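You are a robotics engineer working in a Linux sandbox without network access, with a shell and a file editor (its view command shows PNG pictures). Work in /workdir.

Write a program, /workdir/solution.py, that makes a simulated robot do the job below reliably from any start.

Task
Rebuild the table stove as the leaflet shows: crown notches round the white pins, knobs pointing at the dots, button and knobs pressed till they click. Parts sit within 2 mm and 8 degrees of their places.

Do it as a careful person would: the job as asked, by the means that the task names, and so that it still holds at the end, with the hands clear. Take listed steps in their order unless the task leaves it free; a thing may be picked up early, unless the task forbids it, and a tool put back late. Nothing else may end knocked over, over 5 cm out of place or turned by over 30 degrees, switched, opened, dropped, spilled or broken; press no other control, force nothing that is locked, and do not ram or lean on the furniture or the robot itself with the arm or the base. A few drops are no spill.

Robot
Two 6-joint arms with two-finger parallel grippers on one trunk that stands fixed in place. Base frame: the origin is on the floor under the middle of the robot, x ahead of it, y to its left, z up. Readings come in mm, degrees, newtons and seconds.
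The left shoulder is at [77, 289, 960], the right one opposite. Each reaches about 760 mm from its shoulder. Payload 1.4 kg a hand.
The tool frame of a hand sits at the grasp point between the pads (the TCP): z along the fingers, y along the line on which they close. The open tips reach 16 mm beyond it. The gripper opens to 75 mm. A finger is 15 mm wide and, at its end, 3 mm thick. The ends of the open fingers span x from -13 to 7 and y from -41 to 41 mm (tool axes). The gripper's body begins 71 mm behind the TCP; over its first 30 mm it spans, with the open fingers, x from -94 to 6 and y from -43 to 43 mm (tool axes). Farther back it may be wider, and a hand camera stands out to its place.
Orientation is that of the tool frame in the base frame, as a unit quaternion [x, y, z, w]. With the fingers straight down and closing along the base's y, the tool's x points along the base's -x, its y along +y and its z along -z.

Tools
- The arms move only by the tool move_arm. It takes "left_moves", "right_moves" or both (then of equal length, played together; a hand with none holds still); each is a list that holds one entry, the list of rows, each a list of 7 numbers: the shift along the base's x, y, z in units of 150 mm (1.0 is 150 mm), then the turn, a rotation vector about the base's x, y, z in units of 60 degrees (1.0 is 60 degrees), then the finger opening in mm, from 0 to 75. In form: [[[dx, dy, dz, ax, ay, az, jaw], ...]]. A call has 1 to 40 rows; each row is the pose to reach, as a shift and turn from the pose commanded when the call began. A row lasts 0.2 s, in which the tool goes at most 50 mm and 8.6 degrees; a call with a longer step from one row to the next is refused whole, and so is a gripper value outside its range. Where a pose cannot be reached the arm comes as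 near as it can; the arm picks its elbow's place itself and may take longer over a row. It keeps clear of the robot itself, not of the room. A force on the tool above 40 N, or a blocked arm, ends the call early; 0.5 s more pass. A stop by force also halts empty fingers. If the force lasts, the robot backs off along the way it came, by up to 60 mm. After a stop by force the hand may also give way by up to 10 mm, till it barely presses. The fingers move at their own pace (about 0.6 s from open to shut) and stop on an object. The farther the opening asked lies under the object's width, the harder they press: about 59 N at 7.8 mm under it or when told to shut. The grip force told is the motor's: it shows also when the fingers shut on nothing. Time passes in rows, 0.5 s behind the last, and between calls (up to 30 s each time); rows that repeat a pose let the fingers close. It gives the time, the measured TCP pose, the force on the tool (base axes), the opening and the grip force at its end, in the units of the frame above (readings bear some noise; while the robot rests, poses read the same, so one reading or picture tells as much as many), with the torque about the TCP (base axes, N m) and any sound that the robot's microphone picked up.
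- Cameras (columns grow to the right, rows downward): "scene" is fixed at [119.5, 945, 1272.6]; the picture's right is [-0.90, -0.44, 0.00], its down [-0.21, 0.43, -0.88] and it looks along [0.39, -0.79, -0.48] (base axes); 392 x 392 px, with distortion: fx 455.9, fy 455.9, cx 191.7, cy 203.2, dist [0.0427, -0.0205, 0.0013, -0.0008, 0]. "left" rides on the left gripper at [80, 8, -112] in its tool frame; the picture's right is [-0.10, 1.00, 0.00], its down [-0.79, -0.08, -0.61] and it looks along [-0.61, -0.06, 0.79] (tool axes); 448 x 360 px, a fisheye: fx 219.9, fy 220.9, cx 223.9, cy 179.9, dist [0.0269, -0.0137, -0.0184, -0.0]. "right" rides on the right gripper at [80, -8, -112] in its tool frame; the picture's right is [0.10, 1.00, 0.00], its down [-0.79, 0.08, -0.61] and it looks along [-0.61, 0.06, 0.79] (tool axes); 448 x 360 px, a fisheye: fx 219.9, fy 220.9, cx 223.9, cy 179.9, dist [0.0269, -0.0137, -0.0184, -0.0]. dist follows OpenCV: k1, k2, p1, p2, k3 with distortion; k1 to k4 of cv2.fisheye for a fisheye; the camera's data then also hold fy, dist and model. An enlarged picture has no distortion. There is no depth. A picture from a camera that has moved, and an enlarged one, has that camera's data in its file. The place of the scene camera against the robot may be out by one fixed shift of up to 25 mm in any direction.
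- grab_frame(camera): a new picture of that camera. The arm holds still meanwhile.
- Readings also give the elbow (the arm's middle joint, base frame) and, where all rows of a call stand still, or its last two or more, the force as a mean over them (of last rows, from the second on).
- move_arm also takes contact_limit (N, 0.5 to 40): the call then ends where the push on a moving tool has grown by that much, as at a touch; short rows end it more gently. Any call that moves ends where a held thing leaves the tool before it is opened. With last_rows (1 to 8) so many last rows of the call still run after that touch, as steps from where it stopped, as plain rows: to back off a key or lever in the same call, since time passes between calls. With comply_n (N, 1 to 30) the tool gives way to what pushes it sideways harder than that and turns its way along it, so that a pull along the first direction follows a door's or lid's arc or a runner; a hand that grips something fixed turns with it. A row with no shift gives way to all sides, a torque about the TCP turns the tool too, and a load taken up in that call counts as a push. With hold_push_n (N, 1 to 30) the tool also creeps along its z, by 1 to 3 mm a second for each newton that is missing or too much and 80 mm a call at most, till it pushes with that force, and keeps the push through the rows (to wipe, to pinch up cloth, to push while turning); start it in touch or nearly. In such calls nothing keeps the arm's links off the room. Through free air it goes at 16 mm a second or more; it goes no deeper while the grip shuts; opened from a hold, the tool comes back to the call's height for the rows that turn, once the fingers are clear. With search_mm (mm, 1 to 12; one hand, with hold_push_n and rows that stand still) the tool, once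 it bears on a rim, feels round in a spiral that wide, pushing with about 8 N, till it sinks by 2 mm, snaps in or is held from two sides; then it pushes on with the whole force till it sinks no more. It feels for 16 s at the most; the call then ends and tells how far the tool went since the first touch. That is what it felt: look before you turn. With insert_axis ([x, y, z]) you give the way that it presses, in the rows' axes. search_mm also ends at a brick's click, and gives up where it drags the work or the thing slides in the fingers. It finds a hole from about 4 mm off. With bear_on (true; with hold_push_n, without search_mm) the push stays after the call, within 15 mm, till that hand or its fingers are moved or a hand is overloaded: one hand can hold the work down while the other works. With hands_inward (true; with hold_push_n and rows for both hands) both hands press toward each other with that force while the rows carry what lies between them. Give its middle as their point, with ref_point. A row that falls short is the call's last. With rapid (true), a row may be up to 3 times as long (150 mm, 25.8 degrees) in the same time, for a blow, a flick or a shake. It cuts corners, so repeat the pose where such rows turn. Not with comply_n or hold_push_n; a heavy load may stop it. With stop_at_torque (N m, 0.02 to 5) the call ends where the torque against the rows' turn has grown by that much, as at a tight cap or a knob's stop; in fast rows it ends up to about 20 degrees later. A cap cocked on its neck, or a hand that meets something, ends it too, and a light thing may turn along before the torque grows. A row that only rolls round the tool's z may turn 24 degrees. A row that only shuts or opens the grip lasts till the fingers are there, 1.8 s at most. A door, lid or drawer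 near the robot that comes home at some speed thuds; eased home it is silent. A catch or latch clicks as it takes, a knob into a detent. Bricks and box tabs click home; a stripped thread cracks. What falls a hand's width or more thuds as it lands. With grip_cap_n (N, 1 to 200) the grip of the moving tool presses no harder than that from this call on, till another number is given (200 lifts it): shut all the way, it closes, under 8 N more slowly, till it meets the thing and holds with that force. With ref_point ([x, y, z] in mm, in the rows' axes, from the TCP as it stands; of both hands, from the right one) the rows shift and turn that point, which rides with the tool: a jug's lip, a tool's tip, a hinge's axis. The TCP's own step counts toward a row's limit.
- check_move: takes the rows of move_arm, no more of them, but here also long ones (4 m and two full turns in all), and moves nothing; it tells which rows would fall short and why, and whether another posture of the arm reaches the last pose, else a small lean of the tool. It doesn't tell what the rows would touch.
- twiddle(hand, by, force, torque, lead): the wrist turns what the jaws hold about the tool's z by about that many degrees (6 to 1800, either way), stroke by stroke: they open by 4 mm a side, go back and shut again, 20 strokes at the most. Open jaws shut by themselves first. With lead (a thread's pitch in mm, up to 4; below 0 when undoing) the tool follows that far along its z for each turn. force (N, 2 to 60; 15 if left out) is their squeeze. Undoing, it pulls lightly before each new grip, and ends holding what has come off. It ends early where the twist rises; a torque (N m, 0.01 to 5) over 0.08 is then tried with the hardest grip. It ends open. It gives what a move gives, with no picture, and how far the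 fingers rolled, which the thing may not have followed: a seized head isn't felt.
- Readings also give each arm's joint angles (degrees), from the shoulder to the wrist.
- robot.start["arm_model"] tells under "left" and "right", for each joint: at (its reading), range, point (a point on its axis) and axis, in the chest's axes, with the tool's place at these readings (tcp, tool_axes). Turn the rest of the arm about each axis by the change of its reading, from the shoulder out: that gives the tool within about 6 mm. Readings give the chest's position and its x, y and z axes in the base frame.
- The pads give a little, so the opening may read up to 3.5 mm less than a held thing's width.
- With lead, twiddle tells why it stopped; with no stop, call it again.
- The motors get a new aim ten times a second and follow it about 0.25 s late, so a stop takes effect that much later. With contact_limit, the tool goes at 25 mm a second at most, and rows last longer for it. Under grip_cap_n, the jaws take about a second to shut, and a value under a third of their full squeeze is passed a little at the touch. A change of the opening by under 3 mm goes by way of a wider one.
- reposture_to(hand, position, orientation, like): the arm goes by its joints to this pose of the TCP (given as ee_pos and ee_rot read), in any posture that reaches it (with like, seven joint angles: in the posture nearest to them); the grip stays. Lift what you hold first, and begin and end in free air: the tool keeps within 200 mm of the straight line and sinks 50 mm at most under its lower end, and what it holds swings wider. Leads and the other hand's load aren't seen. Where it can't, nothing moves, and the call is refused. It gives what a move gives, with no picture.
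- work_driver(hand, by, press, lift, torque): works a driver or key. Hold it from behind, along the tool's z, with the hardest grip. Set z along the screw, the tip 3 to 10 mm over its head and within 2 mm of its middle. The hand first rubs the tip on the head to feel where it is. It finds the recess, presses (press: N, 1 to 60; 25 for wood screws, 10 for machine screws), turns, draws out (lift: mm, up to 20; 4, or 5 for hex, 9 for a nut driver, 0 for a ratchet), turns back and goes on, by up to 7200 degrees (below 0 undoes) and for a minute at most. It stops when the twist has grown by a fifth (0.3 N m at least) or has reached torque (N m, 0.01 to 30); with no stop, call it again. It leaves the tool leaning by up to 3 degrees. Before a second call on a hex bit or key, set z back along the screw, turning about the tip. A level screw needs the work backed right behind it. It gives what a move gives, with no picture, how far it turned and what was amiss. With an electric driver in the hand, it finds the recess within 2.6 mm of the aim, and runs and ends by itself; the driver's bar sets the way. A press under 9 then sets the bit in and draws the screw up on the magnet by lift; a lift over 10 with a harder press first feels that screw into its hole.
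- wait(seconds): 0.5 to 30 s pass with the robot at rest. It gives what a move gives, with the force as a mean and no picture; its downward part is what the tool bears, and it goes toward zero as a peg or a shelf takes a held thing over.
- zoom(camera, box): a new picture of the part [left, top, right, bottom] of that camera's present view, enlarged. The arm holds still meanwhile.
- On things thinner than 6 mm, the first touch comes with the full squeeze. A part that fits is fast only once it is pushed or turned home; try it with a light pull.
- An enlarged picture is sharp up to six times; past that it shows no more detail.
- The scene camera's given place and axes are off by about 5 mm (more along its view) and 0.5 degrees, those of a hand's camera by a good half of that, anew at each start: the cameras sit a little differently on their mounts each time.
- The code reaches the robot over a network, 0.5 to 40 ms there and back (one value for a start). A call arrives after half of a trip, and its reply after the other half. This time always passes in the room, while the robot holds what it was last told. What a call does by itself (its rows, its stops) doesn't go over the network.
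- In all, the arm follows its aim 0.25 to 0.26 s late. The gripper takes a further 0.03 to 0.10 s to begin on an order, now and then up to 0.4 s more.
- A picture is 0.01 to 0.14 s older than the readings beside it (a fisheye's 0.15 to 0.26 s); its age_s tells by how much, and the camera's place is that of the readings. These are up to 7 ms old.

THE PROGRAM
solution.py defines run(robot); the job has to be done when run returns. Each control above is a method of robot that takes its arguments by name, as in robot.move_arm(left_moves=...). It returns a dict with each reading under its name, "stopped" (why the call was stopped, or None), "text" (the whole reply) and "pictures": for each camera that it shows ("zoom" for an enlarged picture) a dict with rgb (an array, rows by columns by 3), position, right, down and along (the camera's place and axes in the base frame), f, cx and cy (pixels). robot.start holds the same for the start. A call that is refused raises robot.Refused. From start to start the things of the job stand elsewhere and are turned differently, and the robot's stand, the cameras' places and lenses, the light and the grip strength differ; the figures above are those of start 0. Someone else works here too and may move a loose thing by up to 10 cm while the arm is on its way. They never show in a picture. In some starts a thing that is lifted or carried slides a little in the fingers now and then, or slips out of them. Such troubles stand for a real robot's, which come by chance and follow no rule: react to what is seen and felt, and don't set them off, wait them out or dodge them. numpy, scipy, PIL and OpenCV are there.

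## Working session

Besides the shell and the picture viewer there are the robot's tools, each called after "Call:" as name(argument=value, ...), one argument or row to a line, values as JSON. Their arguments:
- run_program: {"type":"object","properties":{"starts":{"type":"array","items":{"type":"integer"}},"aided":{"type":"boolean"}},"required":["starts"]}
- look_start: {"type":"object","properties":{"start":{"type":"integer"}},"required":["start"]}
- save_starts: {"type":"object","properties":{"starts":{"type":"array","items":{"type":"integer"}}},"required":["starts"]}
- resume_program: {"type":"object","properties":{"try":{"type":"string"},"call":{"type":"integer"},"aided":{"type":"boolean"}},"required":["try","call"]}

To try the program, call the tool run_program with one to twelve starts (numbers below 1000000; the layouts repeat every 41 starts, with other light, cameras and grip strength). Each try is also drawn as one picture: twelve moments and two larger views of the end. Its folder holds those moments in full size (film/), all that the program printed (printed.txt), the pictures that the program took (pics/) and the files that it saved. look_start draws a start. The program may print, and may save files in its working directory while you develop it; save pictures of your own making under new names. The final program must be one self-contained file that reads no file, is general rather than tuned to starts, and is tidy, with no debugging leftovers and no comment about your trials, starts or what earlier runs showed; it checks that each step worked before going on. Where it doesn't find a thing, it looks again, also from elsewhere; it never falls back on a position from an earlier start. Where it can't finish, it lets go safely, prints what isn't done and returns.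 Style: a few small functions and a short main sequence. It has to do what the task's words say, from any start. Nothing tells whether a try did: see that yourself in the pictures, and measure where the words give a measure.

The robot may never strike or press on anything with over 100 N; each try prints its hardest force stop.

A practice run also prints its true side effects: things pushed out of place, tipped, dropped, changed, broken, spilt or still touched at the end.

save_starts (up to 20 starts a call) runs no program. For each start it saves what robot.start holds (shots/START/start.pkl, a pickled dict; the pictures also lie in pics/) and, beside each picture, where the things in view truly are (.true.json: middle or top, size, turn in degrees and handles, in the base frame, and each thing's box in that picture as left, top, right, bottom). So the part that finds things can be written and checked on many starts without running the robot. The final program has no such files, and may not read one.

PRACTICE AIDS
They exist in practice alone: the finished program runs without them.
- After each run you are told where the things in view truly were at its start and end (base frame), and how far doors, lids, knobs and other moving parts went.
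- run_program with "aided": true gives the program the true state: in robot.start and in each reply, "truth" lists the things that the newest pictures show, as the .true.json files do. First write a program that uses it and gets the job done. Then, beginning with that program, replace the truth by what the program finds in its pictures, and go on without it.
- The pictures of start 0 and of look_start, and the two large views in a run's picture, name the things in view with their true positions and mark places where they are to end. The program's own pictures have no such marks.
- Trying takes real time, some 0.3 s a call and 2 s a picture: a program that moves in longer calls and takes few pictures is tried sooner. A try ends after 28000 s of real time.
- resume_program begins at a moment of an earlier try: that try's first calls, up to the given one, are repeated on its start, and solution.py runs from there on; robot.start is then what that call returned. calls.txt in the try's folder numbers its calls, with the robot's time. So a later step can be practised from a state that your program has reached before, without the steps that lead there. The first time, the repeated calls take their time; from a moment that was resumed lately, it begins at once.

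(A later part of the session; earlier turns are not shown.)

```bash
cd /workdir && sed -n 1,480p solution.py
```

```text
"""Rebuilds the table stove in the leaflet's order: crowns, flame rings, caps, pan supports, button and knobs.

Each arm is first calibrated on pictures of the stove. Every part is then found by fitting its shape to the hand
camera's pictures, measured again in the fingers, set on its seat and checked there. Units: mm, degrees, newtons.
Poses are 4 x 4 matrices; most functions also take arrays of them.
"""
from collections import Counter
from contextlib import suppress
from dataclasses import dataclass, replace
from functools import cached_property
from itertools import product

import cv2
import numpy as np
from numpy.linalg import inv, norm
from scipy.ndimage import maximum_filter1d, uniform_filter1d
from scipy.optimize import least_squares
from scipy.spatial.transform import Rotation


# ---------------------------------------------------------------- geometry

def sin(degrees):
    return np.sin(np.radians(degrees))


def cos(degrees):
    return np.cos(np.radians(degrees))


def angle(y, x):
    return np.degrees(np.arctan2(y, x))


def unit(v):
    return v / (norm(v, axis=-1, keepdims=True) + 1e-12)


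def shift(x, y, z):
    pose = np.zeros(np.broadcast(x, y, z).shape + (4, 4)) + np.eye(4)
    pose[..., 0, 3], pose[..., 1, 3], pose[..., 2, 3] = x, y, z
    return pose


def turn(axis, degrees):
    i, j = {"x": (1, 2), "y": (2, 0), "z": (0, 1)}[axis]
    pose = np.zeros(np.shape(degrees) + (4, 4)) + np.eye(4)
    pose[..., i, i] = pose[..., j, j] = cos(degrees)
    pose[..., j, i], pose[..., i, j] = sin(degrees), -sin(degrees)
    return pose


def pose_of(rotation, position):
    pose = shift(*np.moveaxis(np.asarray(position, float), -1, 0))
    pose[..., :3, :3] = rotation.as_matrix()
    return pose


def from_twist(twist):
    """The pose for six numbers: a rotation vector, then a shift."""
    return pose_of(Rotation.from_rotvec(twist[..., :3], degrees=True), twist[..., 3:])


def to_twist(pose):
    return np.concatenate([Rotation.from_matrix(pose[..., :3, :3]).as_rotvec(degrees=True), pose[..., :3, 3]], -1)


def apply(pose, points):
    points = np.asarray(points, float)
    origin = pose[..., :3, 3] if points.ndim == 1 else pose[..., None, :3, 3]
    return points @ np.swapaxes(pose[..., :3, :3], -1, -2) + origin


def apart(a, b):
    """Distance and angle between two poses."""
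    twist = to_twist(inv(a) @ b)
    return norm(twist[3:]), norm(twist[:3])


def lean(pose):
    """Angle between a pose's z axis and the vertical."""
    return np.degrees(np.arccos(np.clip(pose[..., 2, 2], -1, 1)))


def heading(pose):
    return angle(pose[..., 1, 0] - pose[..., 0, 1], pose[..., 0, 0] + pose[..., 1, 1])


def slant(pose):
    """By how much a pose's z axis is off the vertical or the horizontal."""
    return abs((lean(pose) + 45) % 90 - 45)


def matched(pose, like, turns=0):
    """The pose, turned about its axis by steps of a full turn / turns, or freely, to lie nearest to another."""
    step = 360 / turns if turns else 1e-6
    return pose @ turn("z", step * np.round(heading(inv(pose) @ like) / step))


def raised(pose, height):
    return shift(0, 0, height) @ pose


# ---------------------------------------------------------------- the arm's kinematics

UPPER_ARM, FOREARM, ELBOW_OFFSET = 264.0, np.hypot(245, 60), angle(60, 245)
JOINT_LOW = np.array([-140, -80, 29, -85, -84, -115])
JOINT_HIGH = np.array([140, 112, 168, 85, 84, 115])


def forward(foot, joints):
    """Tool pose for the six joint angles of the arm that stands at foot."""
    swing, shoulder, elbow, wrist, yaw, roll = np.moveaxis(joints, -1, 0)
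    forearm, pitch = shoulder + elbow - ELBOW_OFFSET, shoulder + elbow + wrist - 90
    out = 20 + UPPER_ARM * sin(shoulder) + FOREARM * sin(forearm) + 74.2 * cos(pitch)
    up = UPPER_ARM * cos(shoulder) + FOREARM * cos(forearm) - 74.2 * sin(pitch)
    hand = turn("y", pitch) @ turn("z", yaw) @ turn("x", roll) @ turn("y", 90) @ shift(44, 0, 166.2)
    return shift(*foot) @ turn("z", swing) @ shift(out, 0, up) @ hand


def inverse(foot, tool):
    """Joint angles for a tool pose. Beyond its reach the elbow comes out straight, which is outside its limits."""
    x, y, z = np.moveaxis(apply(tool, [-44, 0, -166.2]) - foot, -1, 0)
    swing = angle(y, x)
    hand = turn("z", -swing) @ tool
    pitch, yaw = angle(-hand[..., 2, 2], hand[..., 0, 2]), np.degrees(np.arcsin(np.clip(hand[..., 1, 2], -1, 1)))
    rest = turn("z", -yaw) @ turn("y", -pitch) @ hand
    out, up = np.hypot(x, y) - 20 - 74.2 * cos(pitch), z + 74.2 * sin(pitch)
    cosine = (out ** 2 + up ** 2 - UPPER_ARM ** 2 - FOREARM ** 2) / (2 * UPPER_ARM * FOREARM)
    bend = np.degrees(np.arccos(np.clip(cosine, -1, 1)))
    shoulder = angle(out, up) - angle(FOREARM * sin(bend), UPPER_ARM + FOREARM * cos(bend))
    elbow = bend + ELBOW_OFFSET
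    roll = angle(rest[..., 2, 1], rest[..., 1, 1])
    return np.stack([swing, shoulder, elbow, pitch + 90 - shoulder - elbow, yaw, roll], -1)


def nudge(joints, way):
    """The change of the joints that shifts the tool by a short way, to first order."""
    return (inverse(-0.001 * way, forward(np.zeros(3), joints)) - joints) / 0.001


def sag(flaws, joints):
    """Errors of the joint readings: six offsets, and a give under the arm's weight."""
    _, shoulder, elbow, wrist, yaw, _ = np.moveaxis(joints, -1, 0)
    pitch = shoulder + elbow + wrist - 90
    at_wrist = cos(pitch) * (0.9 + 0.45 * cos(yaw))
    at_elbow = at_wrist + 4.7 * sin(shoulder + elbow - ELBOW_OFFSET)
    at_shoulder = at_elbow + 7.7 * sin(shoulder)
    torques = np.stack([0 * yaw, at_shoulder, at_elbow, at_wrist, -0.45 * sin(pitch) * sin(yaw), 0 * yaw], -1)
    return flaws[:6] + torques * np.r_[0, flaws[6:10], 0]


# ---------------------------------------------------------------- shapes

def circle(x, y, z, radius):
    around = np.arange(0, 360, 22.5)
    return np.c_[x + radius * cos(around), y + radius * sin(around), z + 0 * around]


class Shape:
    """The edges that a camera sees of a thing.

    bodies: (x, y, profile) of turned solids. A profile is a loop of corners (radius, height), from the bottom outward;
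    a corner with a third entry is too soft or dark to show unless it forms the outline.
    marks: lines of points drawn on the thing.  wires: (radius, line of points) of round rods.
    notch: half the width of a cut in the rim on the x axis.
    plate: (points, outward headings, profile) of a straight-sided plate.
    """

    def __init__(self, bodies=(), marks=(), wires=(), notch=0.0, plate=((), (), ())):
        rims, walls, slabs = [np.empty((0, 13))] + [self.rim(*plate, k) for k in range(1, len(plate[2]) - 1)], [], []
        self.hulls = [np.array(line) + [0, 0, r] for r, line in wires]
        for x, y, corners in bodies:
            profile = np.array([corner[:2] for corner in corners], float)
            for k, ((r, z), (dr, dz)) in enumerate(zip(profile, np.roll(profile, -1, 0) - profile)):
                if r > 0:
                    rim = self.rim((x, y), np.linspace(0, 360, int(np.clip(4 * r, 12, 72)), endpoint=False), corners, k)
                    rims.append(rim[(abs(rim[:, 1]) >= notch) | (rim[:, 0] < 0.8 * profile[:, 0].max())])
                self.hulls.append(np.vstack([circle(x, y, z, r), circle(x, y, z + dz, r + dr)]))
                if r > 0 and dz > 3:
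                    walls += [(x, y, r + t * dr, z + t * dz, dr / dz, side)
                              for t in np.linspace(0.2, 0.8, int(dz / 2)) for side in (1, -1)]
            slabs += [(x, y, *slab) for slab in self.slices(profile)]
        self.marks = np.vstack([np.empty((0, 6))] + [self.sample(line, 1.0) for line in marks])
        self.wires = np.vstack([np.empty((0, 7))] + [np.insert(self.sample(line, 3.0), 6, r, 1) for r, line in wires])
        self.rims = np.vstack(rims)
        self.walls, self.slabs = np.reshape(walls, (-1, 6)).T, np.reshape(slabs, (-1, 6)).T
        self.points = np.vstack([self.rims[:, :3], self.wires[:, :3]])
        self.radius, self.height = norm(self.points[:, :2], axis=1).max(), self.points[:, 2].max()
        self.middle = np.array([0, 0, self.height / 2])

    @staticmethod
    def rim(origins, outward, corners, k):
        """A profile's corner along a rim: rows of point, direction, the normals of its two faces, and whether it shows."""
        before, (r, z), after = (np.array(corners[n % len(corners)][:2]) for n in (k - 1, k, k + 1))
        x, y, ones = cos(outward), sin(outward), np.ones(len(outward))
        faces = [np.c_[up * x, up * y, -out * ones] for out, up in ((r, z) - before, after - (r, z))]
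        return np.c_[origins + r * np.c_[x, y], z * ones, -y, x, 0 * ones, faces[0], faces[1], ones * (len(corners[k]) == 2)]

    @staticmethod
    def sample(line, gap):
        """Points along a line, each with the line's direction."""
        line = np.array(line, float)
        return np.array([np.r_[a + (b - a) * (k + 0.5) / n, unit(b - a)] for a, b in zip(line, line[1:])
                         for n in [max(1, round(norm(b - a) / gap))] for k in range(n)])

    @staticmethod
    def slices(profile):
        """Flat rings (inner and outer radius, bottom, top) that fill a turned solid."""
        (r0, z0), (r1, z1) = profile.T, np.roll(profile, -1, 0).T
        levels = np.unique(z0)
        for low, high in zip(levels, levels[1:]):
            k = (z0 < (low + high) / 2) != (z1 < (low + high) / 2)
            radii = np.array([np.sort(r0[k] + (z - z0[k]) / (z1[k] - z0[k]) * (r1[k] - r0[k])) for z in (low, high)])
            yield radii[:, 0].max() + 0.05 if radii[:, 0].any() else -1, radii[:, -1].min() - 0.05, low + 0.02, high - 0.02

    def hidden(self, points, eye):
        x, y, inner, outer, low, high = self.slabs
        ray = eye - points + 1e-6
        x, y, dx, dy = points[:, :1] - x, points[:, 1:2] - y, ray[:, :1], ray[:, 1:2]
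        a, b = (low - points[:, 2:]) / ray[:, 2:], (high - points[:, 2:]) / ray[:, 2:]
        enter, leave = np.maximum(np.minimum(a, b), 0), np.minimum(np.maximum(a, b), 1)
        nearest = np.clip(-(x * dx + y * dy) / (dx * dx + dy * dy), enter, leave)
        r0, r1, r = ((x + t * dx) ** 2 + (y + t * dy) ** 2 for t in (enter, leave, nearest))
        return ((leave > enter) & (r < outer * abs(outer)) & (np.maximum(r0, r1) > inner * abs(inner))).any(1)

    def edges(self, eye):
        """The edges and outlines seen from eye: rows of point, direction, and which side is the lighter one, if known."""
        x, y, r, z, slope, side = self.walls
        grazing = (r + slope * (eye[2] - z)) / np.hypot(eye[0] - x, eye[1] - y)
        a = angle(eye[1] - y, eye[0] - x) + side * np.degrees(np.arccos(np.clip(grazing, -1, 1)))
        walls = np.c_[x + r * cos(a), y + r * sin(a), z, slope * cos(a), slope * sin(a), 1 + 0 * a][abs(grazing) < 0.95]
        across = unit(np.cross(self.wires[:, 3:6], eye - self.wires[:, :3])) * self.wires[:, 6:]
        wires = [np.insert(self.wires[:, :6] + side * np.c_[across, 0 * across], 6, -side, 1) for side in (1, -1)]
        before, after = (((eye - self.rims[:, :3]) * self.rims[:, k:k + 3]).sum(1) > 0 for k in (6, 9))
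        rims = self.rims[np.where(self.rims[:, 12], before | after, before != after), :6]
        edges = np.vstack([np.insert(np.vstack([rims, walls, self.marks]), 6, 0, 1), *wires])
        return edges[~self.hidden(edges[:, :3], eye)]


class Assembly:
    """The edges of several things, each a shape and a pose, as far as they lie within span of a middle."""
    radius = 25.0

    def __init__(self, members, middle, span):
        self.members, self.middle, self.span = members, middle, span

    def edges(self, eye):
        edges = [shape.edges(apply(inv(pose), eye)) for shape, pose in self.members]
        edges = np.vstack([np.c_[apply(pose, own[:, :3]), own[:, 3:6] @ pose[:3, :3].T, own[:, 6]]
                           for own, (_, pose) in zip(edges, self.members)])
        edges = edges[norm(edges[:, :2] - self.middle[:2], axis=1) < self.span]
        for shape, pose in self.members:
            edges = edges[~shape.hidden(apply(inv(pose), edges[:, :3]), apply(inv(pose), eye))]
        return edges


# ---------------------------------------------------------------- the things of the job

TABLE, BOARD, STOVE_TOP = 740.0, 748.0, 802.0
BURNER_Y, SOCKET, STEM_X = 88.0, 45.0, -115.0
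SOCKETS = np.array([(x * SOCKET, side * BURNER_Y + y * SOCKET, 3.5) for side in (1, -1) for x in (1, -1) for y in (1, -1)])
SOFT = None


def peg(radius, height, chamfer):
    return [(0, 0), (radius, 0), (radius, height - chamfer, SOFT), (radius - chamfer, height, SOFT), (0, height)]


def stove_shape(large_side):
    """The bare stove. Its frame lies on the top between the burners, with x toward the white pins."""
    bodies = [(x, y, [(0, 0), (7.3, 0), (7.3, 5.1, SOFT), (0, 5.1)]) for x, y, _ in SOCKETS]
    for side, radius, bore, pin in ((large_side, 21, 11.25, 25.1), (-large_side, 15.95, 8.3, 20.1)):
        y = side * BURNER_Y
        base = [(0, 0), (radius, 0), (radius, 13.1), (radius - 0.5, 13.6), (bore + 1.2, 13.6), (bore, 12.4),
                (bore, 1, SOFT), (0, 1)]
        bodies += [(0, y, [(0, -1), (46.95, 0), (0, 0)]), (0, y, base), (pin, y, peg(1.8, 25, 1)),
                   (STEM_X, y, peg(2.9, 10.6, 1.2)), (-90.45, y, [(0, -1), (2.8, 0.1), (0, 0.1)])]
    border = np.array([(x, y, way) for x, way in ((-147.95, 180), (92.25, 0)) for y in range(-168, 169, 4)]
                      + [(x, y, way) for y, way in ((-180, -90), (180, 90)) for x in range(-136, 82, 4)])
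    edge = [(-9, -8.2), (-0.8, -8.2, SOFT), (0, -7.4, SOFT), (0, -4, SOFT), (-1.2, -1.2, SOFT), (-4, 0, SOFT), (-9, 0)]
    return Shape(bodies + [(STEM_X, 0, peg(2.9, 10.6, 1.2))], plate=(border[:, :2], border[:, 2], edge))


def crown_shape(rim, spigot, hub, hole):
    profile = [(hole, 0), (spigot - 1.2, 0), (spigot, 1.2, SOFT), (spigot, 12, SOFT), (rim - 1, 12), (rim, 13), (rim, 20),
               (rim - 1, 21), (hub, 21, SOFT), (hub, 24.5), (hub - 1, 25.5), (hole, 25.5)]
    notch = [(rim - 1.2, 3, 21.05), (rim - 8, 3, 21.05), (rim - 8, -3, 21.05), (rim - 1.2, -3, 21.05)]
    return Shape([(0, 0, profile)], [notch], notch=3.3)


def ring_shape(rim, hole):
    return Shape([(0, 0, [(hole + 0.8, 0, SOFT), (rim - 0.5, 0, SOFT), (rim, 0.45), (rim, 10.55), (rim - 0.5, 11.05), (hole + 0.8, 11.05),
                          (hole, 10.25), (hole, 0.8)])])


def cap_shape(rim, spigot):
    dome = [(0.7 * rim, 11, SOFT), (0.35 * rim, 11.8, SOFT), (0, 12)]
    return Shape([(0, 0, [(0, 0), (spigot - 1, 0), (spigot, 1), (spigot, 5.5, SOFT), (rim, 5.5), (rim, 10)] + dome)])


def support_shape():
    legs = [(2.75, [(x, y, 0), (x, y, 49.2), (0.47 * x, 0.47 * y, 50)]) for x in (SOCKET, -SOCKET) for y in (SOCKET, -SOCKET)]
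    return Shape(wires=legs + [(2.8, [(63.65 * cos(a), 63.65 * sin(a), 19.9) for a in range(0, 361, 15)])])


def knob_shape():
    pointer = [(1, 1.2, 21.5), (13, 1.2, 21.5), (13, -1.2, 21.5), (1, -1.2, 21.5), (1, 1.2, 21.5)]
    profile = [(0, 10), (3.3, 10, SOFT), (3.3, 1.1, SOFT), (4.4, 0), (16.95, 0), (16.95, 4), (14.95, 6.1), (14, 18, SOFT),
               (12.45, 21), (0, 21)]
    return Shape([(0, 0, profile)], [pointer])


def button_shape():
    groove = [(9.02 * cos(a), 9.02 * sin(a), 12.2) for a in range(0, 361, 15)]
    profile = [(0, 10), (3.3, 10, SOFT), (3.3, 0), (8.57, 0, SOFT), (8.97, 0.4, SOFT), (8.97, 14.9, SOFT), (7, 17.05), (0, 17.05)]
    return Shape([(0, 0, profile)], [groove])


@dataclass(eq=False)
class Kind:
    name: str
    shape: Shape
    colour: str
    width: float    # between the fingers
    waist: float    # height at which it is gripped
    turns: int      # in how many headings it fits its seat; 0 for any
    rests: tuple    # the leans at which it can lie
    count: int = 1
    pinch: tuple = (3, 0, 12)   # the point of the tool that goes to the waist

    @property
    def spin_leeway(self):
        """How far a fit may turn the part about its axis. A notch or pointer is too small to be found that way."""
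        return 6 if self.turns > 1 else 0.03


CROWNS = [Kind("large crown", crown_shape(28.95, 11, 14.95, 7.95), "grey", 58, 15, 1, (0, 180)),
          Kind("small crown", crown_shape(23.95, 8, 9.95, 4.95), "grey", 48, 15, 1, (0, 180))]
RINGS = [Kind("large flame ring", ring_shape(21.45, 15.45), "brass", 42, 7.2, 0, (0, 90)),
         Kind("small flame ring", ring_shape(16.47, 10.46), "brass", 32, 7.2, 0, (0, 90))]
CAPS = [Kind("large cap", cap_shape(26.05, 14.9), "black", 52, 7.2, 0, (0, 180)),
        Kind("small cap", cap_shape(21, 9.9), "black", 42, 7.2, 0, (0, 180))]
SUPPORT = Kind("pan support", support_shape(), "black", 5.6, 45, 4, (0,), 2, (0, 0, 0))
KNOB = Kind("knob", knob_shape(), "black", 28, 12, 1, (0, 90, 180), 2)
BUTTON = Kind("button", button_shape(), "red", 18, 10, 0, (0, 90, 180))
CONTROLS = [KNOB, BUTTON]
KINDS = CROWNS + RINGS + CAPS + [SUPPORT] + CONTROLS


def finger_hulls(gap):
    """Corner points, in the tool frame, of convex pieces that enclose the fingers and the gripper's body."""
    levels = [(16.5, -1.5, 3.2), (-14, -16, 9), (-45, -42, 22), (-66, -75, 28)]
    rings = {side: [[(x, side * (gap / 2 + y), z) for x in (7.5, back) for y in (0, thick)] for z, back, thick in levels]
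             for side in (1, -1)}
    body = [(x, y, z) for x in (8, -94) for y in (-65, 65) for z in (-64, -110)]
    return [np.array(a + b) for ring in rings.values() for a, b in zip(ring, ring[1:])] + [np.array(body)]


def hand_points(gap):
    """Points on the hand's outside, in the tool frame, too close for a wire to pass. The first fourteen are the fingertips."""
    levels = [(16, 3), (9, 2), (2, 2)] + [(z, 3 - z // 20 if z % 12 == 2 else 1) for z in range(-2, -59, -4)]
    finger = [(x, 1.5 + 0.26 * (16 - z) * min((16 - z) / 30, 1), z)
              for z, count in levels for x in np.linspace(-1 - 0.93 * (16 - z), 7, count)]
    fingers = [(x, side * (gap / 2 + y), z) for x, y, z in finger for side in (1, -1)]
    body = [(x, y, -71 if x > -100 else -62) for x in (-103, *range(-74, 7, 20)) for y in range(-50, 51, 20)]
    wrist = [(-44 + x, y, z) for z in (-120, -180, -240) for x, y in ((40, 0), (0, 42), (0, -42), (-60, 0))]
    camera = [(x, y, z) for x, z in ((89, -104), (70, -119), (104, -124)) for y in (-20, 0, 20)] + [(35, 0, -122)]
    return np.array(fingers + body + wrist + camera, float)


EYE = (80, 0, -112)
HAND_BALLS = np.array([(-43, 0, -73, 82), (89, 0, -118, 29), (-10, 36, -17, 32), (-10, -36, -17, 32)])   # middle, radius


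def block(x0, x1, y0, y1, top):
    return np.array([(x0, y0, top), (x1, y0, top), (x1, y1, top), (x0, y1, top)], float)


ROBOT_BASE = [block(0, 165, -420, 420, 850), block(0, 120, 245, 355, 1020), block(0, 120, -355, -245, 1020)]


def surroundings(x, y, doubt=0, parts=()):
    """What stands round a stove whose box is at x, y: the robot's base, the leaflet that leans back, and the walls.

    parts: (x, y, radius) of loose things. The leaflet's place is known only roughly, but it ends short of them.
    """
    beside = [(at - y, radius + 18) for ahead, at, radius in parts if ahead + radius + 18 > x + 145]
    right = max([-258 - doubt] + [at + room for at, room in beside if at < -200])
    left = min([198 + doubt] + [at - room for at, room in beside if at > 150])
    leaflet = [block(x + 145 + 0.55 * z, x + 420, y + right, y + left, TABLE + z + 14) for z in range(0, 266, 14)]
    return ROBOT_BASE + leaflet + [block(0, 960, -800, y - 730 + doubt / 2, 2000), block(x + 420, 960, -800, 800, 2000)]


class Terrain:
    """A height map, in cells of 2 mm, of all that the hand has to keep off.

    Each obstacle is a set of points, whose hull and top count. They stand on the ground, a height or a map of heights.
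    """
    SIZE = (480, 800)

    def __init__(self, obstacles, ground=TABLE):
        heights = np.zeros(self.SIZE, np.float32)
        for points in sorted(obstacles, key=lambda points: points[:, 2].max()):
            cv2.fillConvexPoly(heights, cv2.convexHull(self.cells(points)[:, ::-1].copy()), float(points[:, 2].max()))
        self.heights = np.maximum(heights, ground).astype(np.float32)
        self.widened = {margin: cv2.dilate(self.heights, disc(margin + 1)) for margin in (2, 6, 16)}

    @classmethod
    def cells(cls, points):
        return np.clip(np.round((points[..., :2] + [0, 800]) / 2), 0, np.array(cls.SIZE) - 1).astype(np.int32)

    @classmethod
    def places(cls, height):
        return np.stack(np.broadcast_arrays(*(2.0 * np.indices(cls.SIZE) - [[[0]], [[800]]]), height), -1)

    def depth(self, points, margin):
        """How deep points lie in the obstacles, these being widened by a margin of 2, 6 or 16 mm."""
        i, j = np.moveaxis(self.cells(points), -1, 0)
        return self.widened[margin][i, j] - points[..., 2]


def disc(diameter):
    return cv2.getStructuringElement(cv2.MORPH_ELLIPSE, (int(diameter) | 1,) * 2)
# ---------------------------------------------------------------- fitting shapes to pictures


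class View:
    """An enlarged picture, the place of the camera that took it, and the colour in which that camera shows white."""

    def __init__(self, picture, pose, white):
        self.rgb, self.pose, self.eye = np.asarray(picture["rgb"]), pose, pose[:3, 3]
        self.focal, self.centre = picture["f"], np.array([picture["cx"], picture["cy"]])
        self.tones = cv2.GaussianBlur(self.rgb.astype(np.float32), (0, 0), 0.7)
        self.colours = self.tones / np.float32(white)
        self.clear = np.pad(np.ones(np.array(self.rgb.shape[:2]) - 6, np.uint8), 3)

    def project(self, points):
        local = apply(inv(self.pose), points)
        return self.centre + self.focal * local[..., :2] / np.maximum(local[..., 2:], 1.0)

    def rays(self, pixels):
        flat = (np.asarray(pixels, float) - self.centre) / self.focal
        return unit(np.concatenate([flat, np.ones_like(flat[..., :1])], -1) @ self.pose[:3, :3].T)

    def onto(self, pixels, height):
        """Where the rays through these pixels meet a level plane."""
        rays = self.rays(pixels)
        return self.eye + rays * (height - self.eye[2]) / np.minimum(rays[..., 2:], -1e-3)

    def slid(self, point, pixels):
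        """The shift by which a point moves so many pixels: a level one, unless the view is too flat for that."""
        pixel, way = self.project(point) + pixels, point - self.eye
        return (self.onto(pixel, point[2]) if unit(way)[2] < -0.4 else self.eye + norm(way) * self.rays(pixel)) - point

    def scale(self, point):
        """Pixels per mm at a point."""
        return self.focal / max(apply(inv(self.pose), point)[2], 40.0)

    def silhouette(self, hulls):
        """The pixels in which these convex pieces appear."""
        mask = np.zeros_like(self.clear)
        for hull in hulls:
            cv2.fillConvexPoly(mask, cv2.convexHull(np.clip(self.project(hull), -9000, 9000).astype(np.int32)), 1)
        return mask

    def cover(self, hulls):
        """Leaves what lies behind these convex pieces out of later fits."""
        self.clear &= 1 - cv2.dilate(self.silhouette(hulls), disc(5))

    def shows(self, pixels):
        u, v = np.clip(np.round(pixels), 0, np.array(self.clear.shape[::-1]) - 1).astype(int).T
        return self.clear[v, u].T > 0

    @cached_property
    def ridges(self):
        """For eight directions, how much each pixel stands out of the picture's noise as an edge across that direction."""
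        sharp = self.tones - cv2.GaussianBlur(self.tones, (0, 0), 3)
        dx, dy = (cv2.Sobel(sharp, -1, *order) / (8 * np.sqrt(self.tones + 8)) for order in ((1, 0), (0, 1)))
        xx, xy, yy = (cv2.GaussianBlur((a * b).sum(2), (0, 0), 1) for a, b in ((dx, dx), (dx, dy), (dy, dy)))
```

```bash
cd /workdir && grep -n "stove_shape" solution.py dev/*.py | grep -v "^dev/sol.py" | head; grep -n "print(" solution.py; grep -n "#" solution.py | wc -l
```

```text
solution.py:270:def stove_shape(large_side):
solution.py:783:STOVE_SHAPES = {side: stove_shape(side) for side in (1, -1)}
dev/sol_035.py:269:def stove_shape(large_side):
dev/sol_035.py:771:STOVE_SHAPES = {side: stove_shape(side) for side in (1, -1)}
dev/solold.py:263:def stove_shape(large_side):
dev/solold.py:763:STOVE_SHAPES = {side: stove_shape(side) for side in (1, -1)}
1635:            print(f"The {part.kind.name} has come off its seat.")
1904:            print("Trying again:", mishap)
1915:        print("Not done: " + ", ".join(undone) if undone else "The stove is rebuilt.")
1917:        print("The stove is not rebuilt:", mishap)
34
```

```bash
cd /workdir && sed -n 480,900p solution.py
```

```text
        xx, xy, yy = (cv2.GaussianBlur((a * b).sum(2), (0, 0), 1) for a, b in ((dx, dx), (dx, dy), (dy, dy)))
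        strength, way = np.hypot(xx - yy, 2 * xy) ** 0.5, np.arctan2(2 * xy, xx - yy)
        strength = np.minimum(strength / max(0.3, 8 * np.median(strength)), 1)
        return np.float32([strength * np.exp(2.5 * (np.cos(way - k * np.pi / 4) - 1)) for k in range(8)])

    def trace(self, pose, edges):
        """Pixels of a thing's edge points, and the unit normals of the edges there."""
        pixels = self.project(apply(pose, edges[:, :3]))
        along = unit(self.project(apply(pose, edges[:, :3] + 0.1 * edges[:, 3:6])) - pixels)
        return pixels, along[:, ::-1] * [1, -1]

    def steps(self, pixels, normals, offsets, lighter=0):
        """How sharply the colour changes across each edge, at these offsets from it, and toward its lighter side."""
        pitch = offsets[1] - offsets[0]
        across = pixels[:, None] + np.r_[offsets[0] - pitch, offsets, offsets[-1] + pitch][:, None] * normals[:, None]
        along = (normals[:, ::-1] * [1, -1])[:, None]
        tones = sum(cv2.remap(self.tones, (across + k * along).astype(np.float32), None, cv2.INTER_LINEAR,
                              borderMode=cv2.BORDER_REPLICATE) for k in (-1.5, 0, 1.5)) / 3
        changes = (tones[:, 2:] - tones[:, :-2]) / np.sqrt(tones.mean(1, keepdims=True) + 8)
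        return norm(changes, axis=2) / (4 * pitch) * (lighter * changes.sum(2) >= 0)

    def nearest_edges(self, pixels, normals, reach, lighter):
        """Offset to the likeliest edge within reach pixels of each point, and how much that edge counts."""
        pitch = max(0.5, reach / 10)
        offsets = np.arange(-np.ceil(reach / pitch) - 1, np.ceil(reach / pitch) + 2) * pitch
        steps = self.steps(pixels, normals, offsets, lighter)
        before, peak, after = steps[:, :-2], steps[:, 1:-1], steps[:, 2:]
        merit = ((peak >= before) & (peak > after)) * np.minimum(peak, 0.6) * np.exp(-1.4 * (offsets[1:-1] / reach) ** 2)
        best = np.arange(len(pixels)), merit.argmax(1)
        fine = 0.5 * (before - after)[best] / np.minimum((before - 2 * peak + after)[best], -1e-6)
        weight = np.clip((peak[best] - 0.07) / 0.3, 0, 1) * (merit[best] > 0) * self.shows(pixels)
        return offsets[1:-1][best[1]] + pitch * np.clip(fine, -0.5, 0.5), weight


def tint(colours, name):
    """How well each pixel has the named colour, from 0 to 1."""
    r, g, b = np.moveaxis(colours + 4, -1, 0)
    margins = {"red": [r / g / 2.2], "brass": [0.36 * g / b, r / g / 0.9, 2 * g / r],
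               "black": [62 / np.maximum(r, g), (r + 5) / g / 0.85, (b + 7) / r / 0.72],
               "grey": [g / 36, r / g / 0.86, b / r / 0.68]}[name]
    return np.clip(4 * np.min(margins, 0) - 3.5, 0, 1)


@dataclass
class Fit:
    pose: np.ndarray
    score: float            # share of the visible edges that the picture bears out
    seen: float             # share of the edges that is in view
    count: int              # number of edge points in view
    certainty: np.ndarray   # inverse covariance of a twist in the thing's own frame


def closest(*fits):
    return max(fits, key=lambda fit: fit.score)


def refine(view, shape, pose, reaches, leeway, expected=None):
    """Draws a shape's edges onto the picture's, in rounds of shrinking reach (pixels).

    leeway: how far (six numbers, as a twist) the pose may well lie from the expected one.
    """
    expected = pose if expected is None else expected
    prior = np.diag(1 / np.square(leeway, dtype=float))
    for k, reach in enumerate(reaches):
        if k % 3 == 0:
            edges = shape.edges(apply(inv(pose), view.eye))
            points = edges[:, :3]
        pixels, normals = view.trace(pose, edges)
        offsets, weights = view.nearest_edges(pixels, normals, reach, edges[:, 6:] * (reach > 2))   # a wire's very edge may glint
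        slopes = np.stack([((view.project(apply(pose, points + 0.01 * axis)) - pixels) * normals).sum(1) / 0.01
                           for axis in np.eye(3)], 1)
        slopes = np.c_[np.radians(np.cross(points, slopes)), slopes]
        pull, twist, spread = prior @ to_twist(inv(expected) @ pose), np.zeros(6), 0.3 * reach
        for _ in range(5):
            trust = weights / (spread ** 2 + (offsets - slopes @ twist) ** 2) / 4
            certainty = slopes.T @ (trust[:, None] * slopes) + prior
            twist = np.linalg.solve(certainty, slopes.T @ (trust * offsets) - pull)
        pose = pose @ from_twist(twist)
    shown = view.shows(pixels)
    score = (weights * np.exp(-0.5 * ((offsets - slopes @ twist) / 0.6) ** 2)).sum() / max(shown.sum(), 30)
    return Fit(pose, score, shown.mean(), shown.sum(), certainty)


def search(view, shape, poses, play):
    """Slides each pose, by up to play mm, to where its edges meet the picture's best. Best pose first."""
    middles = apply(poses, shape.middle)
    grain = max(1.0, view.scale(middles[0]) * shape.radius / 13)
    reach = int(play * view.scale(middles[0]) / grain) + 1
    layers = [view.clear] + [cv2.dilate(layer * view.clear, np.ones((int(grain) | 1,) * 2)) for layer in view.ridges]
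    clear, *steps = (cv2.resize(layer, None, fx=1 / grain, fy=1 / grain, interpolation=cv2.INTER_AREA) for layer in layers)
    unseen = 1.5 * (np.mean(steps, 0) * clear).sum() / (clear.sum() + 1)
    steps = np.pad([cv2.GaussianBlur(np.float32(np.where(clear, layer, unseen)), (0, 0), 0.6) for layer in steps],
                   [(0, 0)] + [(2 * reach + 1,) * 2] * 2, constant_values=unseen)
    windows = np.lib.stride_tricks.sliding_window_view(steps, (2 * reach + 1,) * 2, (1, 2))
    found = []
    for pose, middle in zip(poses, middles):
        edges = shape.edges(apply(inv(pose), view.eye))
        pixels, normals = view.trace(pose, edges[::len(edges) // 120 + 1])
        u, v = np.clip(np.round((pixels + 0.5) / grain + 0.5) + reach, 0, np.array(windows.shape[2:0:-1]) - 1).astype(int).T
        merits = windows[np.round(angle(*normals.T[::-1]) / 22.5).astype(int) % 8, v, u].mean(0)
        offset = grain * (np.array(np.unravel_index(merits.argmax(), merits.shape))[::-1] - reach)
        found.append((merits.max(), shift(*view.slid(middle, offset)) @ pose))
    return [pose for _, pose in sorted(found, key=lambda entry: -entry[0])]


def close_in(view, shape, pose, leeway, expected=None):
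    """Refines a pose that is right to within about a tenth of the thing's radius."""
    first = max(3.0, view.scale(pose[:3, 3]) * shape.radius / 9)
    return refine(view, shape, pose, np.r_[np.geomspace(first, 2, 7), 2, 2], leeway, expected)


def spun(view, shape, pose):
    """The pose, turned about its axis to where the picture shows the shape's marks; and how clearly it does."""
    poses = pose @ turn("z", np.arange(0, 360, 2.0))
    marks = np.concatenate([apply(poses, shape.marks[:, :3]), shape.marks[:, 3:] @ np.swapaxes(poses[:, :3, :3], 1, 2)], 2)
    pixels, normals = view.trace(np.eye(4), marks.reshape(-1, 6))
    grain = max(0.5, 0.25 * view.scale(pose[:3, 3]))
    shown = view.shows(pixels) & ~shape.hidden(apply(inv(pose), marks[..., :3].reshape(-1, 3)), apply(inv(pose), view.eye))
    steps = np.minimum(view.steps(pixels, normals, grain * np.arange(-2, 3)).max(1), 0.9) * shown
    merits = steps.reshape(len(poses), -1).mean(1)
    return poses[merits.argmax()], merits.max() - np.roll(merits, -merits.argmax())[12:-12].max()


# ---------------------------------------------------------------- an arm with its camera

class Mishap(Exception):
    """A step went wrong in a way that a new look and a new plan may mend."""


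class Dropped(Mishap):
    def __str__(self):
        return "the part slipped out of the fingers"


MISHAPS = (Mishap, ValueError, cv2.error)   # a fit that goes astray may end in a numerical error


class Arm:
    """Moves by true poses: what the motors read is corrected by the flaws that calibration has found.

    flaws: ten numbers for the joints' sag, a twist of the camera on its mount, and a shift of the tool.
    """

    def __init__(self, robot, side):
        self.robot, self.side = robot, side
        self.foot = np.array([60.0, 300.0 if side == "left" else -300.0, 960.0])
        self.flaws, self.jaw, self.sounds, self.white = np.zeros(19), 75.0, "", np.ones(3)
        self.note(robot.start)
        self.aim = self.reading
        self.fisheye = robot.start["pictures"][side]
        self.mount = inv(self.reading) @ self.camera_reading(self.fisheye)

    @staticmethod
    def camera_reading(picture):
        axes = np.transpose([picture["right"], picture["down"], picture["along"]])
        return pose_of(Rotation.from_matrix(axes), picture["position"])

    def note(self, reply):
        self.reading = pose_of(Rotation.from_quat(reply[self.side + "_ee_rot"]), reply[self.side + "_ee_pos"])
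        self.gap = reply[self.side + "_finger_gap"]

    @property
    def joints(self):
        return inverse(self.foot, self.reading)

    @property
    def tool(self):
        return self.tool_at(self.joints)

    @property
    def lens(self):
        """The camera's pose in the tool frame."""
        return self.mount @ from_twist(self.flaws[10:16])

    def tool_at(self, joints):
        return forward(self.foot, joints + sag(self.flaws, joints) + nudge(joints, self.flaws[16:]))

    def joints_near(self, tool):
        joints = inverse(self.foot + self.flaws[16:], tool)
        return joints - sag(self.flaws, joints - sag(self.flaws, joints))

    def joints_for(self, tool):
        """The joint readings at which the tool truly has this pose."""
        joints = wanted = self.joints_near(tool)
        for _ in range(5):
            joints = joints + wanted - self.joints_near(self.tool_at(np.maximum(joints, JOINT_LOW - 4)))
        if apart(self.tool_at(joints), tool)[0] > 2:
            raise Mishap("a place is out of the arm's reach")
        return joints

    def leeway(self, tool):
        """Degrees that are left to the nearest limit of a joint, as it reads or as it truly stands."""
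        read, true = self.joints_near(tool), inverse(self.foot, tool)
        steady = 0.33 * (read[..., 2] - ELBOW_OFFSET) - abs(true - read - sag(self.flaws, read))[..., 2]
        both = np.array([read, true])
        return np.minimum(np.minimum(both - JOINT_LOW, JOINT_HIGH - both).min((0, -1)), 2 * steady)

    def room(self, tool):
        """Millimetres that are left till the arm refuses to bring the hand any nearer to the robot's base."""
        x, y, z = np.moveaxis(apply(forward(self.foot, self.joints_near(tool)), HAND_BALLS[:, :3]), -1, 0)
        return (norm(np.maximum([x - 153, abs(y) - 416, z - 842], 0), axis=0) - HAND_BALLS[:, 3]).min(-1)

    def rows(self, readings):
        turns = Rotation.from_matrix(readings[:, :3, :3] @ self.aim[:3, :3].T).as_rotvec(degrees=True)
        rows = np.c_[(readings[:, :3, 3] - self.aim[:3, 3]) / 150, turns / 60, np.full(len(turns), self.jaw)]
        return {self.side + "_moves": [rows.tolist()]}

    def play(self, readings, **options):
        """Commands these poses, one a row."""
        try:
            reply = self.robot.move_arm(**self.rows(readings), **options)
        except self.robot.Refused as refusal:
            raise Mishap(f"a move was refused: {refusal}") from None
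        self.note(reply)
        self.sounds += reply["text"].partition("heard:")[2].partition("\n")[0]
        self.aim = self.reading if reply["stopped"] or "out of reach" in reply["text"] else readings[-1]
        if "left the tool" in reply["text"]:
            raise Dropped
        return reply

    def slide(self, target, step=12.0, **options):
        """Moves on a straight line by as much as the tool is off the target, and comes to rest."""
        end = forward(self.foot, self.joints_for(target))
        way = end[:3, 3] - self.reading[:3, 3]
        spin = Rotation.from_matrix(end[:3, :3] @ self.reading[:3, :3].T).as_rotvec(degrees=True)
        count = int(max(norm(way) / step, norm(spin) / 5)) + 1
        parts = np.minimum(np.arange(1, count + 3)[:, None] / count, 1)
        turned = Rotation.from_rotvec(parts * spin, degrees=True) * Rotation.from_matrix(self.aim[:3, :3])
        return self.play(pose_of(turned, self.aim[:3, 3] + parts * way), **options)

    def settle(self, target, step=12.0, within=0.8):
        """Slides to the target and takes out what friction leaves. Gives way at once if something holds the hand back."""
        for _ in range(3):
            if self.slide(target, step)["stopped"] or apart(self.aim, self.reading)[0] > 11.5:
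                self.play(self.aim @ from_twist(np.outer([0.3, 0.65, 1, 1], to_twist(inv(self.aim) @ self.reading))))
                raise Mishap("something is in the hand's way")
            if apart(self.tool, target)[0] < within:
                break

    def clear_way(self, target, terrain, load):
        """Joint angles on a way that the shoulder lifts just enough to clear the terrain. A load rises only where it has to."""
        def lifted(lifts):
            return straight - lifts[..., None] * np.eye(6)[1]

        def shortfall(lifts, clearance, lowest=0):
            tools = self.tool_at(lifted(lifts))
            return np.maximum(terrain.depth(apply(tools, points), 16).max(-1) + clearance, lowest - tools[..., 2, 3]).clip(0)

        straight = np.linspace(inverse(self.foot, self.aim), self.joints_for(target), 30)
        points = np.vstack([hand_points(self.gap), np.reshape(load, (-1, 3))])
        options = np.outer(range(0, 33, 4), np.ones(30))
        if len(load):
            levels = np.arange(-15, 33, 1.5)
            needed = levels[shortfall(levels[:, None], 24, min(self.tool[2, 3], target[2, 3])).argmin(0)]
            needed[[0, -1]] = 0
            options = np.vstack([options, uniform_filter1d(maximum_filter1d(needed, 5), 3)])
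        way = lifted(options[(shortfall(options, 15).max(1) + options.mean(1) / 100).argmin()])
        return np.vstack([np.linspace(straight[0], way[0], 30), way, np.linspace(way[-1], straight[-1], 30)])

    def paced(self, way, pace):
        """Poses to command, one a row, along a way of joint angles."""
        poses = forward(self.foot, way)
        steps = to_twist(inv(poses[:-1]) @ poses[1:])
        rows = np.cumsum(np.r_[0, np.maximum(norm(steps[:, 3:], axis=1) / 40, norm(steps[:, :3], axis=1) / 7) / pace + 1e-9])
        count = int(rows[-1]) + 1
        times = np.r_[np.arange(1, count), count - 0.3, count, count, count] * rows[-1] / count
        return forward(self.foot, np.stack([np.interp(times, rows, joint) for joint in way.T], 1))

    def travel(self, target, terrain, load=()):
        """Goes to a pose in free air. A load, given by points in the tool frame, is carried slowly."""
        for attempt in range(3):
            poses = self.paced(self.clear_way(target, terrain, load), 0.4 if len(load) else 1)
            stopped = any(self.play(chunk)["stopped"] for chunk in np.array_split(poses, len(poses) // 24 + 1))
            distance, turned = apart(self.tool, target)
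            if distance < 7 and turned < 2.5:
                return True
            self.aim = self.reading
            if stopped and attempt:
                break
        return False

    def set_jaw(self, opening, rows=1, **options):
        self.jaw = float(np.clip(opening, 0, 75))
        return self.play(np.array([self.aim] * rows), **options)

    def look(self, points):
        """An enlarged picture that takes in these points."""
        x, y, z = apply(inv(self.tool @ self.lens), points).T
        spread = self.fisheye["f"] * np.arctan2(np.hypot(x, y), z) / np.hypot(x, y)
        pixels = np.c_[self.fisheye["cx"] + x * spread, self.fisheye["cy"] + y * spread]
        size = np.array(np.shape(self.fisheye["rgb"])[1::-1])
        low, high = np.clip(pixels.min(0), 0, size), np.clip(pixels.max(0), 0, size)
        half = np.clip((high - low).max() / 2, 38, 160)
        middle = np.clip((low + high) / 2, half, size - half)
        picture = self.robot.zoom(camera=self.side, box=np.r_[middle - half, middle + half].tolist())["pictures"]["zoom"]
        self.reading = self.camera_reading(picture) @ inv(self.mount)
        view = View(picture, self.tool @ self.lens, self.white)
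        view.cover([apply(self.tool, hull) for hull in finger_hulls(self.gap)])
        return view


# ---------------------------------------------------------------- finding the stove and calibrating the arms

STOVE_SHAPES = {side: stove_shape(side) for side in (1, -1)}
STOVE_FIELD, STOVE_BOX, STOVE_MIDDLE = block(-135, 70, -160, 160, 0), block(-148, 92, -180, 180, 0), (-17, 0, 0)
GAS_INLET = block(92, 114, -152, -115, -20)
RANDOM = np.random.default_rng(0)


def lookouts(arm, terrain, count):
    """Postures with the hand high above the table and clear of all, and the tool's pose in each."""
    joints = RANDOM.uniform([-75, -25, 40, 35, -40, -100], [75, 70, 140, 120, 40, 100], (count, 6))
    joints[:, 3] += 90 - joints[:, 1] - joints[:, 2]
    joints = joints[abs(joints[:, 3]) < 82]
    tools = arm.tool_at(joints)
    points = apply(tools, hand_points(75)[::5])
    free = ((points[..., 2] > 905) & (terrain.depth(points, 16) < -35) & (points[..., 1] * np.sign(arm.foot[1]) > -260)
            & (abs(points[..., 1]) < 680) & (points[..., 0] + 0.7 * np.maximum(points[..., 2] - 960, 0) > 215)).all(1)
    joints, tools = joints[free], tools[free]
    free = arm.leeway(tools) > (5 if arm.flaws.any() else 25)
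    return joints[free], tools[free]


def view_costs(arm, tools, target, distance, aslant=False):
    """How poorly the camera shows a target: from this distance, steeply or aslant, and clear of the fingers."""
    cameras = tools @ arm.lens
    away = cameras[:, :3, 3] - target
    x, y, z = -np.einsum("nij,ni->jn", cameras[:, :3, :3], away)
    slope = angle(np.hypot(away[:, 0], away[:, 1]), away[:, 2])
    costs = (angle(x, z) / 14) ** 2 + ((angle(y, z) + 22) / 5) ** 2 + (norm(away, axis=1) / distance - 1) ** 2 * 30
    return costs + np.square((slope - 43) / 5 if aslant else slope / 25)


def dark_spots(view):
    """Pixels of the dark spots that are about as large as the stove's sockets."""
    grey = view.rgb.astype(np.float32).mean(2)
    around = cv2.morphologyEx(cv2.blur(grey, (3, 3)), cv2.MORPH_CLOSE, np.ones((41, 41)))
    _, _, stats, centres = cv2.connectedComponentsWithStats((grey < 0.42 * around).astype(np.uint8))
    areas = stats[:, 4] / np.square([view.scale(point) for point in view.onto(centres, STOVE_TOP)])
    return centres[(areas > 60) & (areas < 420) & (stats[:, 4] > 0.4 * stats[:, 2] * stats[:, 3]) & view.shows(centres)]


def socket_matches(view):
    """The likeliest ways to pair sockets with dark spots, as (sockets, pixels), the camera's tilt being in doubt."""
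    spots, model, true_pose, found = dark_spots(view), SOCKETS[:, :2] @ [1, 1j], view.pose, {}
    for tilt in [(a, b, 0, 0, 0, 0) for a in (0, -8, 8) for b in (0, -8, 8)] if len(spots) > 4 else []:
        view.pose = true_pose @ from_twist(np.array(tilt, float))
        places = view.onto(spots, STOVE_TOP + 4)[:, :2] @ [1, 1j]
        for i, j in ((0, 4), (2, 6), (0, 3), (4, 7), (1, 5)):
            factors = (model[j] - model[i]) / (places - places[:, None] + 1e-9)
            for first, second in np.argwhere(abs(np.log(abs(factors))) < 0.25):
                misses = abs(model[i] + (places - places[first]) * factors[first, second] - model[:, None])
                pairs = tuple(np.where(misses.min(1) < 10, misses.argmin(1), -1))
                key = min(pairs, pairs[::-1])
                found[key] = max(found.get(key, 0), np.maximum(1 - misses.min(1) / 20, 0).sum())
    view.pose = true_pose
    best = [np.array(pairs) for pairs in sorted(found, key=found.get, reverse=True)[:3]]
    return [(SOCKETS[pairs >= 0], spots[pairs[pairs >= 0]]) for pairs in best if (pairs >= 0).sum() > 4]


def find_stove(view, large_sides=(1, -1)):
    """The stove's fit in a picture and the side of its large burner, or None."""
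    lens = np.array([[view.focal, 0, view.centre[0]], [0, view.focal, view.centre[1]], [0, 0, 1]])
    found = []
    for sockets, pixels in socket_matches(view):
        _, spin, place = cv2.solvePnP(sockets, pixels, lens, None, flags=cv2.SOLVEPNP_SQPNP)
        pose = view.pose @ pose_of(Rotation.from_rotvec(spin.ravel()), place.ravel())
        if lean(pose) < 20:
            found += [(refine(view, STOVE_SHAPES[side], pose @ turn("z", half), (4, 3, 2, 2), (5,) * 3 + (20,) * 3), side)
                      for half in (0, 180) for side in large_sides]
    best = max(found, key=lambda candidate: candidate[0].score, default=None)
    return best if best and best[0].score > 0.3 and best[0].seen > 0.5 else None


def calibrate(sightings, stove):
    """Sets the arms' flaws so that all sightings agree, and returns the stove's pose.

    sightings: for each arm a list of (joint readings, the stove's pose in the camera's frame, weights).
    """
    spread = np.r_[1.5, [3.0] * 5, 0.4, 0.4, 1.5, 1.5, [0.35] * 3, [2.5] * 3, 30, 8, 8]
    ahead = np.array([0, 10, 90, 80, 0, 0.0])

    def stove_pose(x):
        return shift(x[0], x[1], STOVE_TOP + x[2]) @ turn("z", x[3])

    def misfit(x):
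        errors = [x[2:3]]
        for (arm, seen), flaws in zip(sightings.items(), x[4:].reshape(-1, 19)):
            arm.flaws = flaws
            errors += [flaws / spread, (arm.tool_at(ahead) - forward(arm.foot, ahead))[:3, 3] / 6]
            if seen:
                joints, poses, weights = map(np.array, zip(*seen))
                twists = to_twist(inv(arm.tool_at(joints) @ arm.lens @ poses) @ stove_pose(x))
                errors.append(np.einsum("nij,nj->ni", weights, twists).ravel())
        return np.concatenate(errors)

    start = np.r_[stove[:2, 3], 0, heading(stove), np.concatenate([arm.flaws for arm in sightings])]
    solution = least_squares(misfit, start, loss="soft_l1", f_scale=2.0, ftol=1e-4, x_scale="jac").x
    misfit(solution)
    return stove_pose(solution)


def sighting(arm, view, fit):
    doubt = inv(fit.certainty) + np.diag(np.square([0.15] * 3 + [0.5] * 3))
    return arm.joints, inv(view.pose) @ fit.pose, np.linalg.cholesky(inv(doubt)).T


def white_of(view, stove):
    """The colour of the stove's white top in a picture."""
    tones = view.tones[(view.silhouette([apply(stove, STOVE_FIELD)]) & view.clear) > 0]
    return np.median(tones / (tones.mean(1, keepdims=True) + 1e-6), 0)


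def study_stove(arms):
    """Looks at the stove from many postures of each arm. Returns its pose and its large burner's side."""
    sightings, stove, sides = {arm: [] for arm in arms}, None, (1, -1)
    terrain = Terrain(surroundings(380, 200, 150), 860)
    park(arms[1], terrain)
    for arm in arms:
        visited = []
        for attempt in range(14):
```

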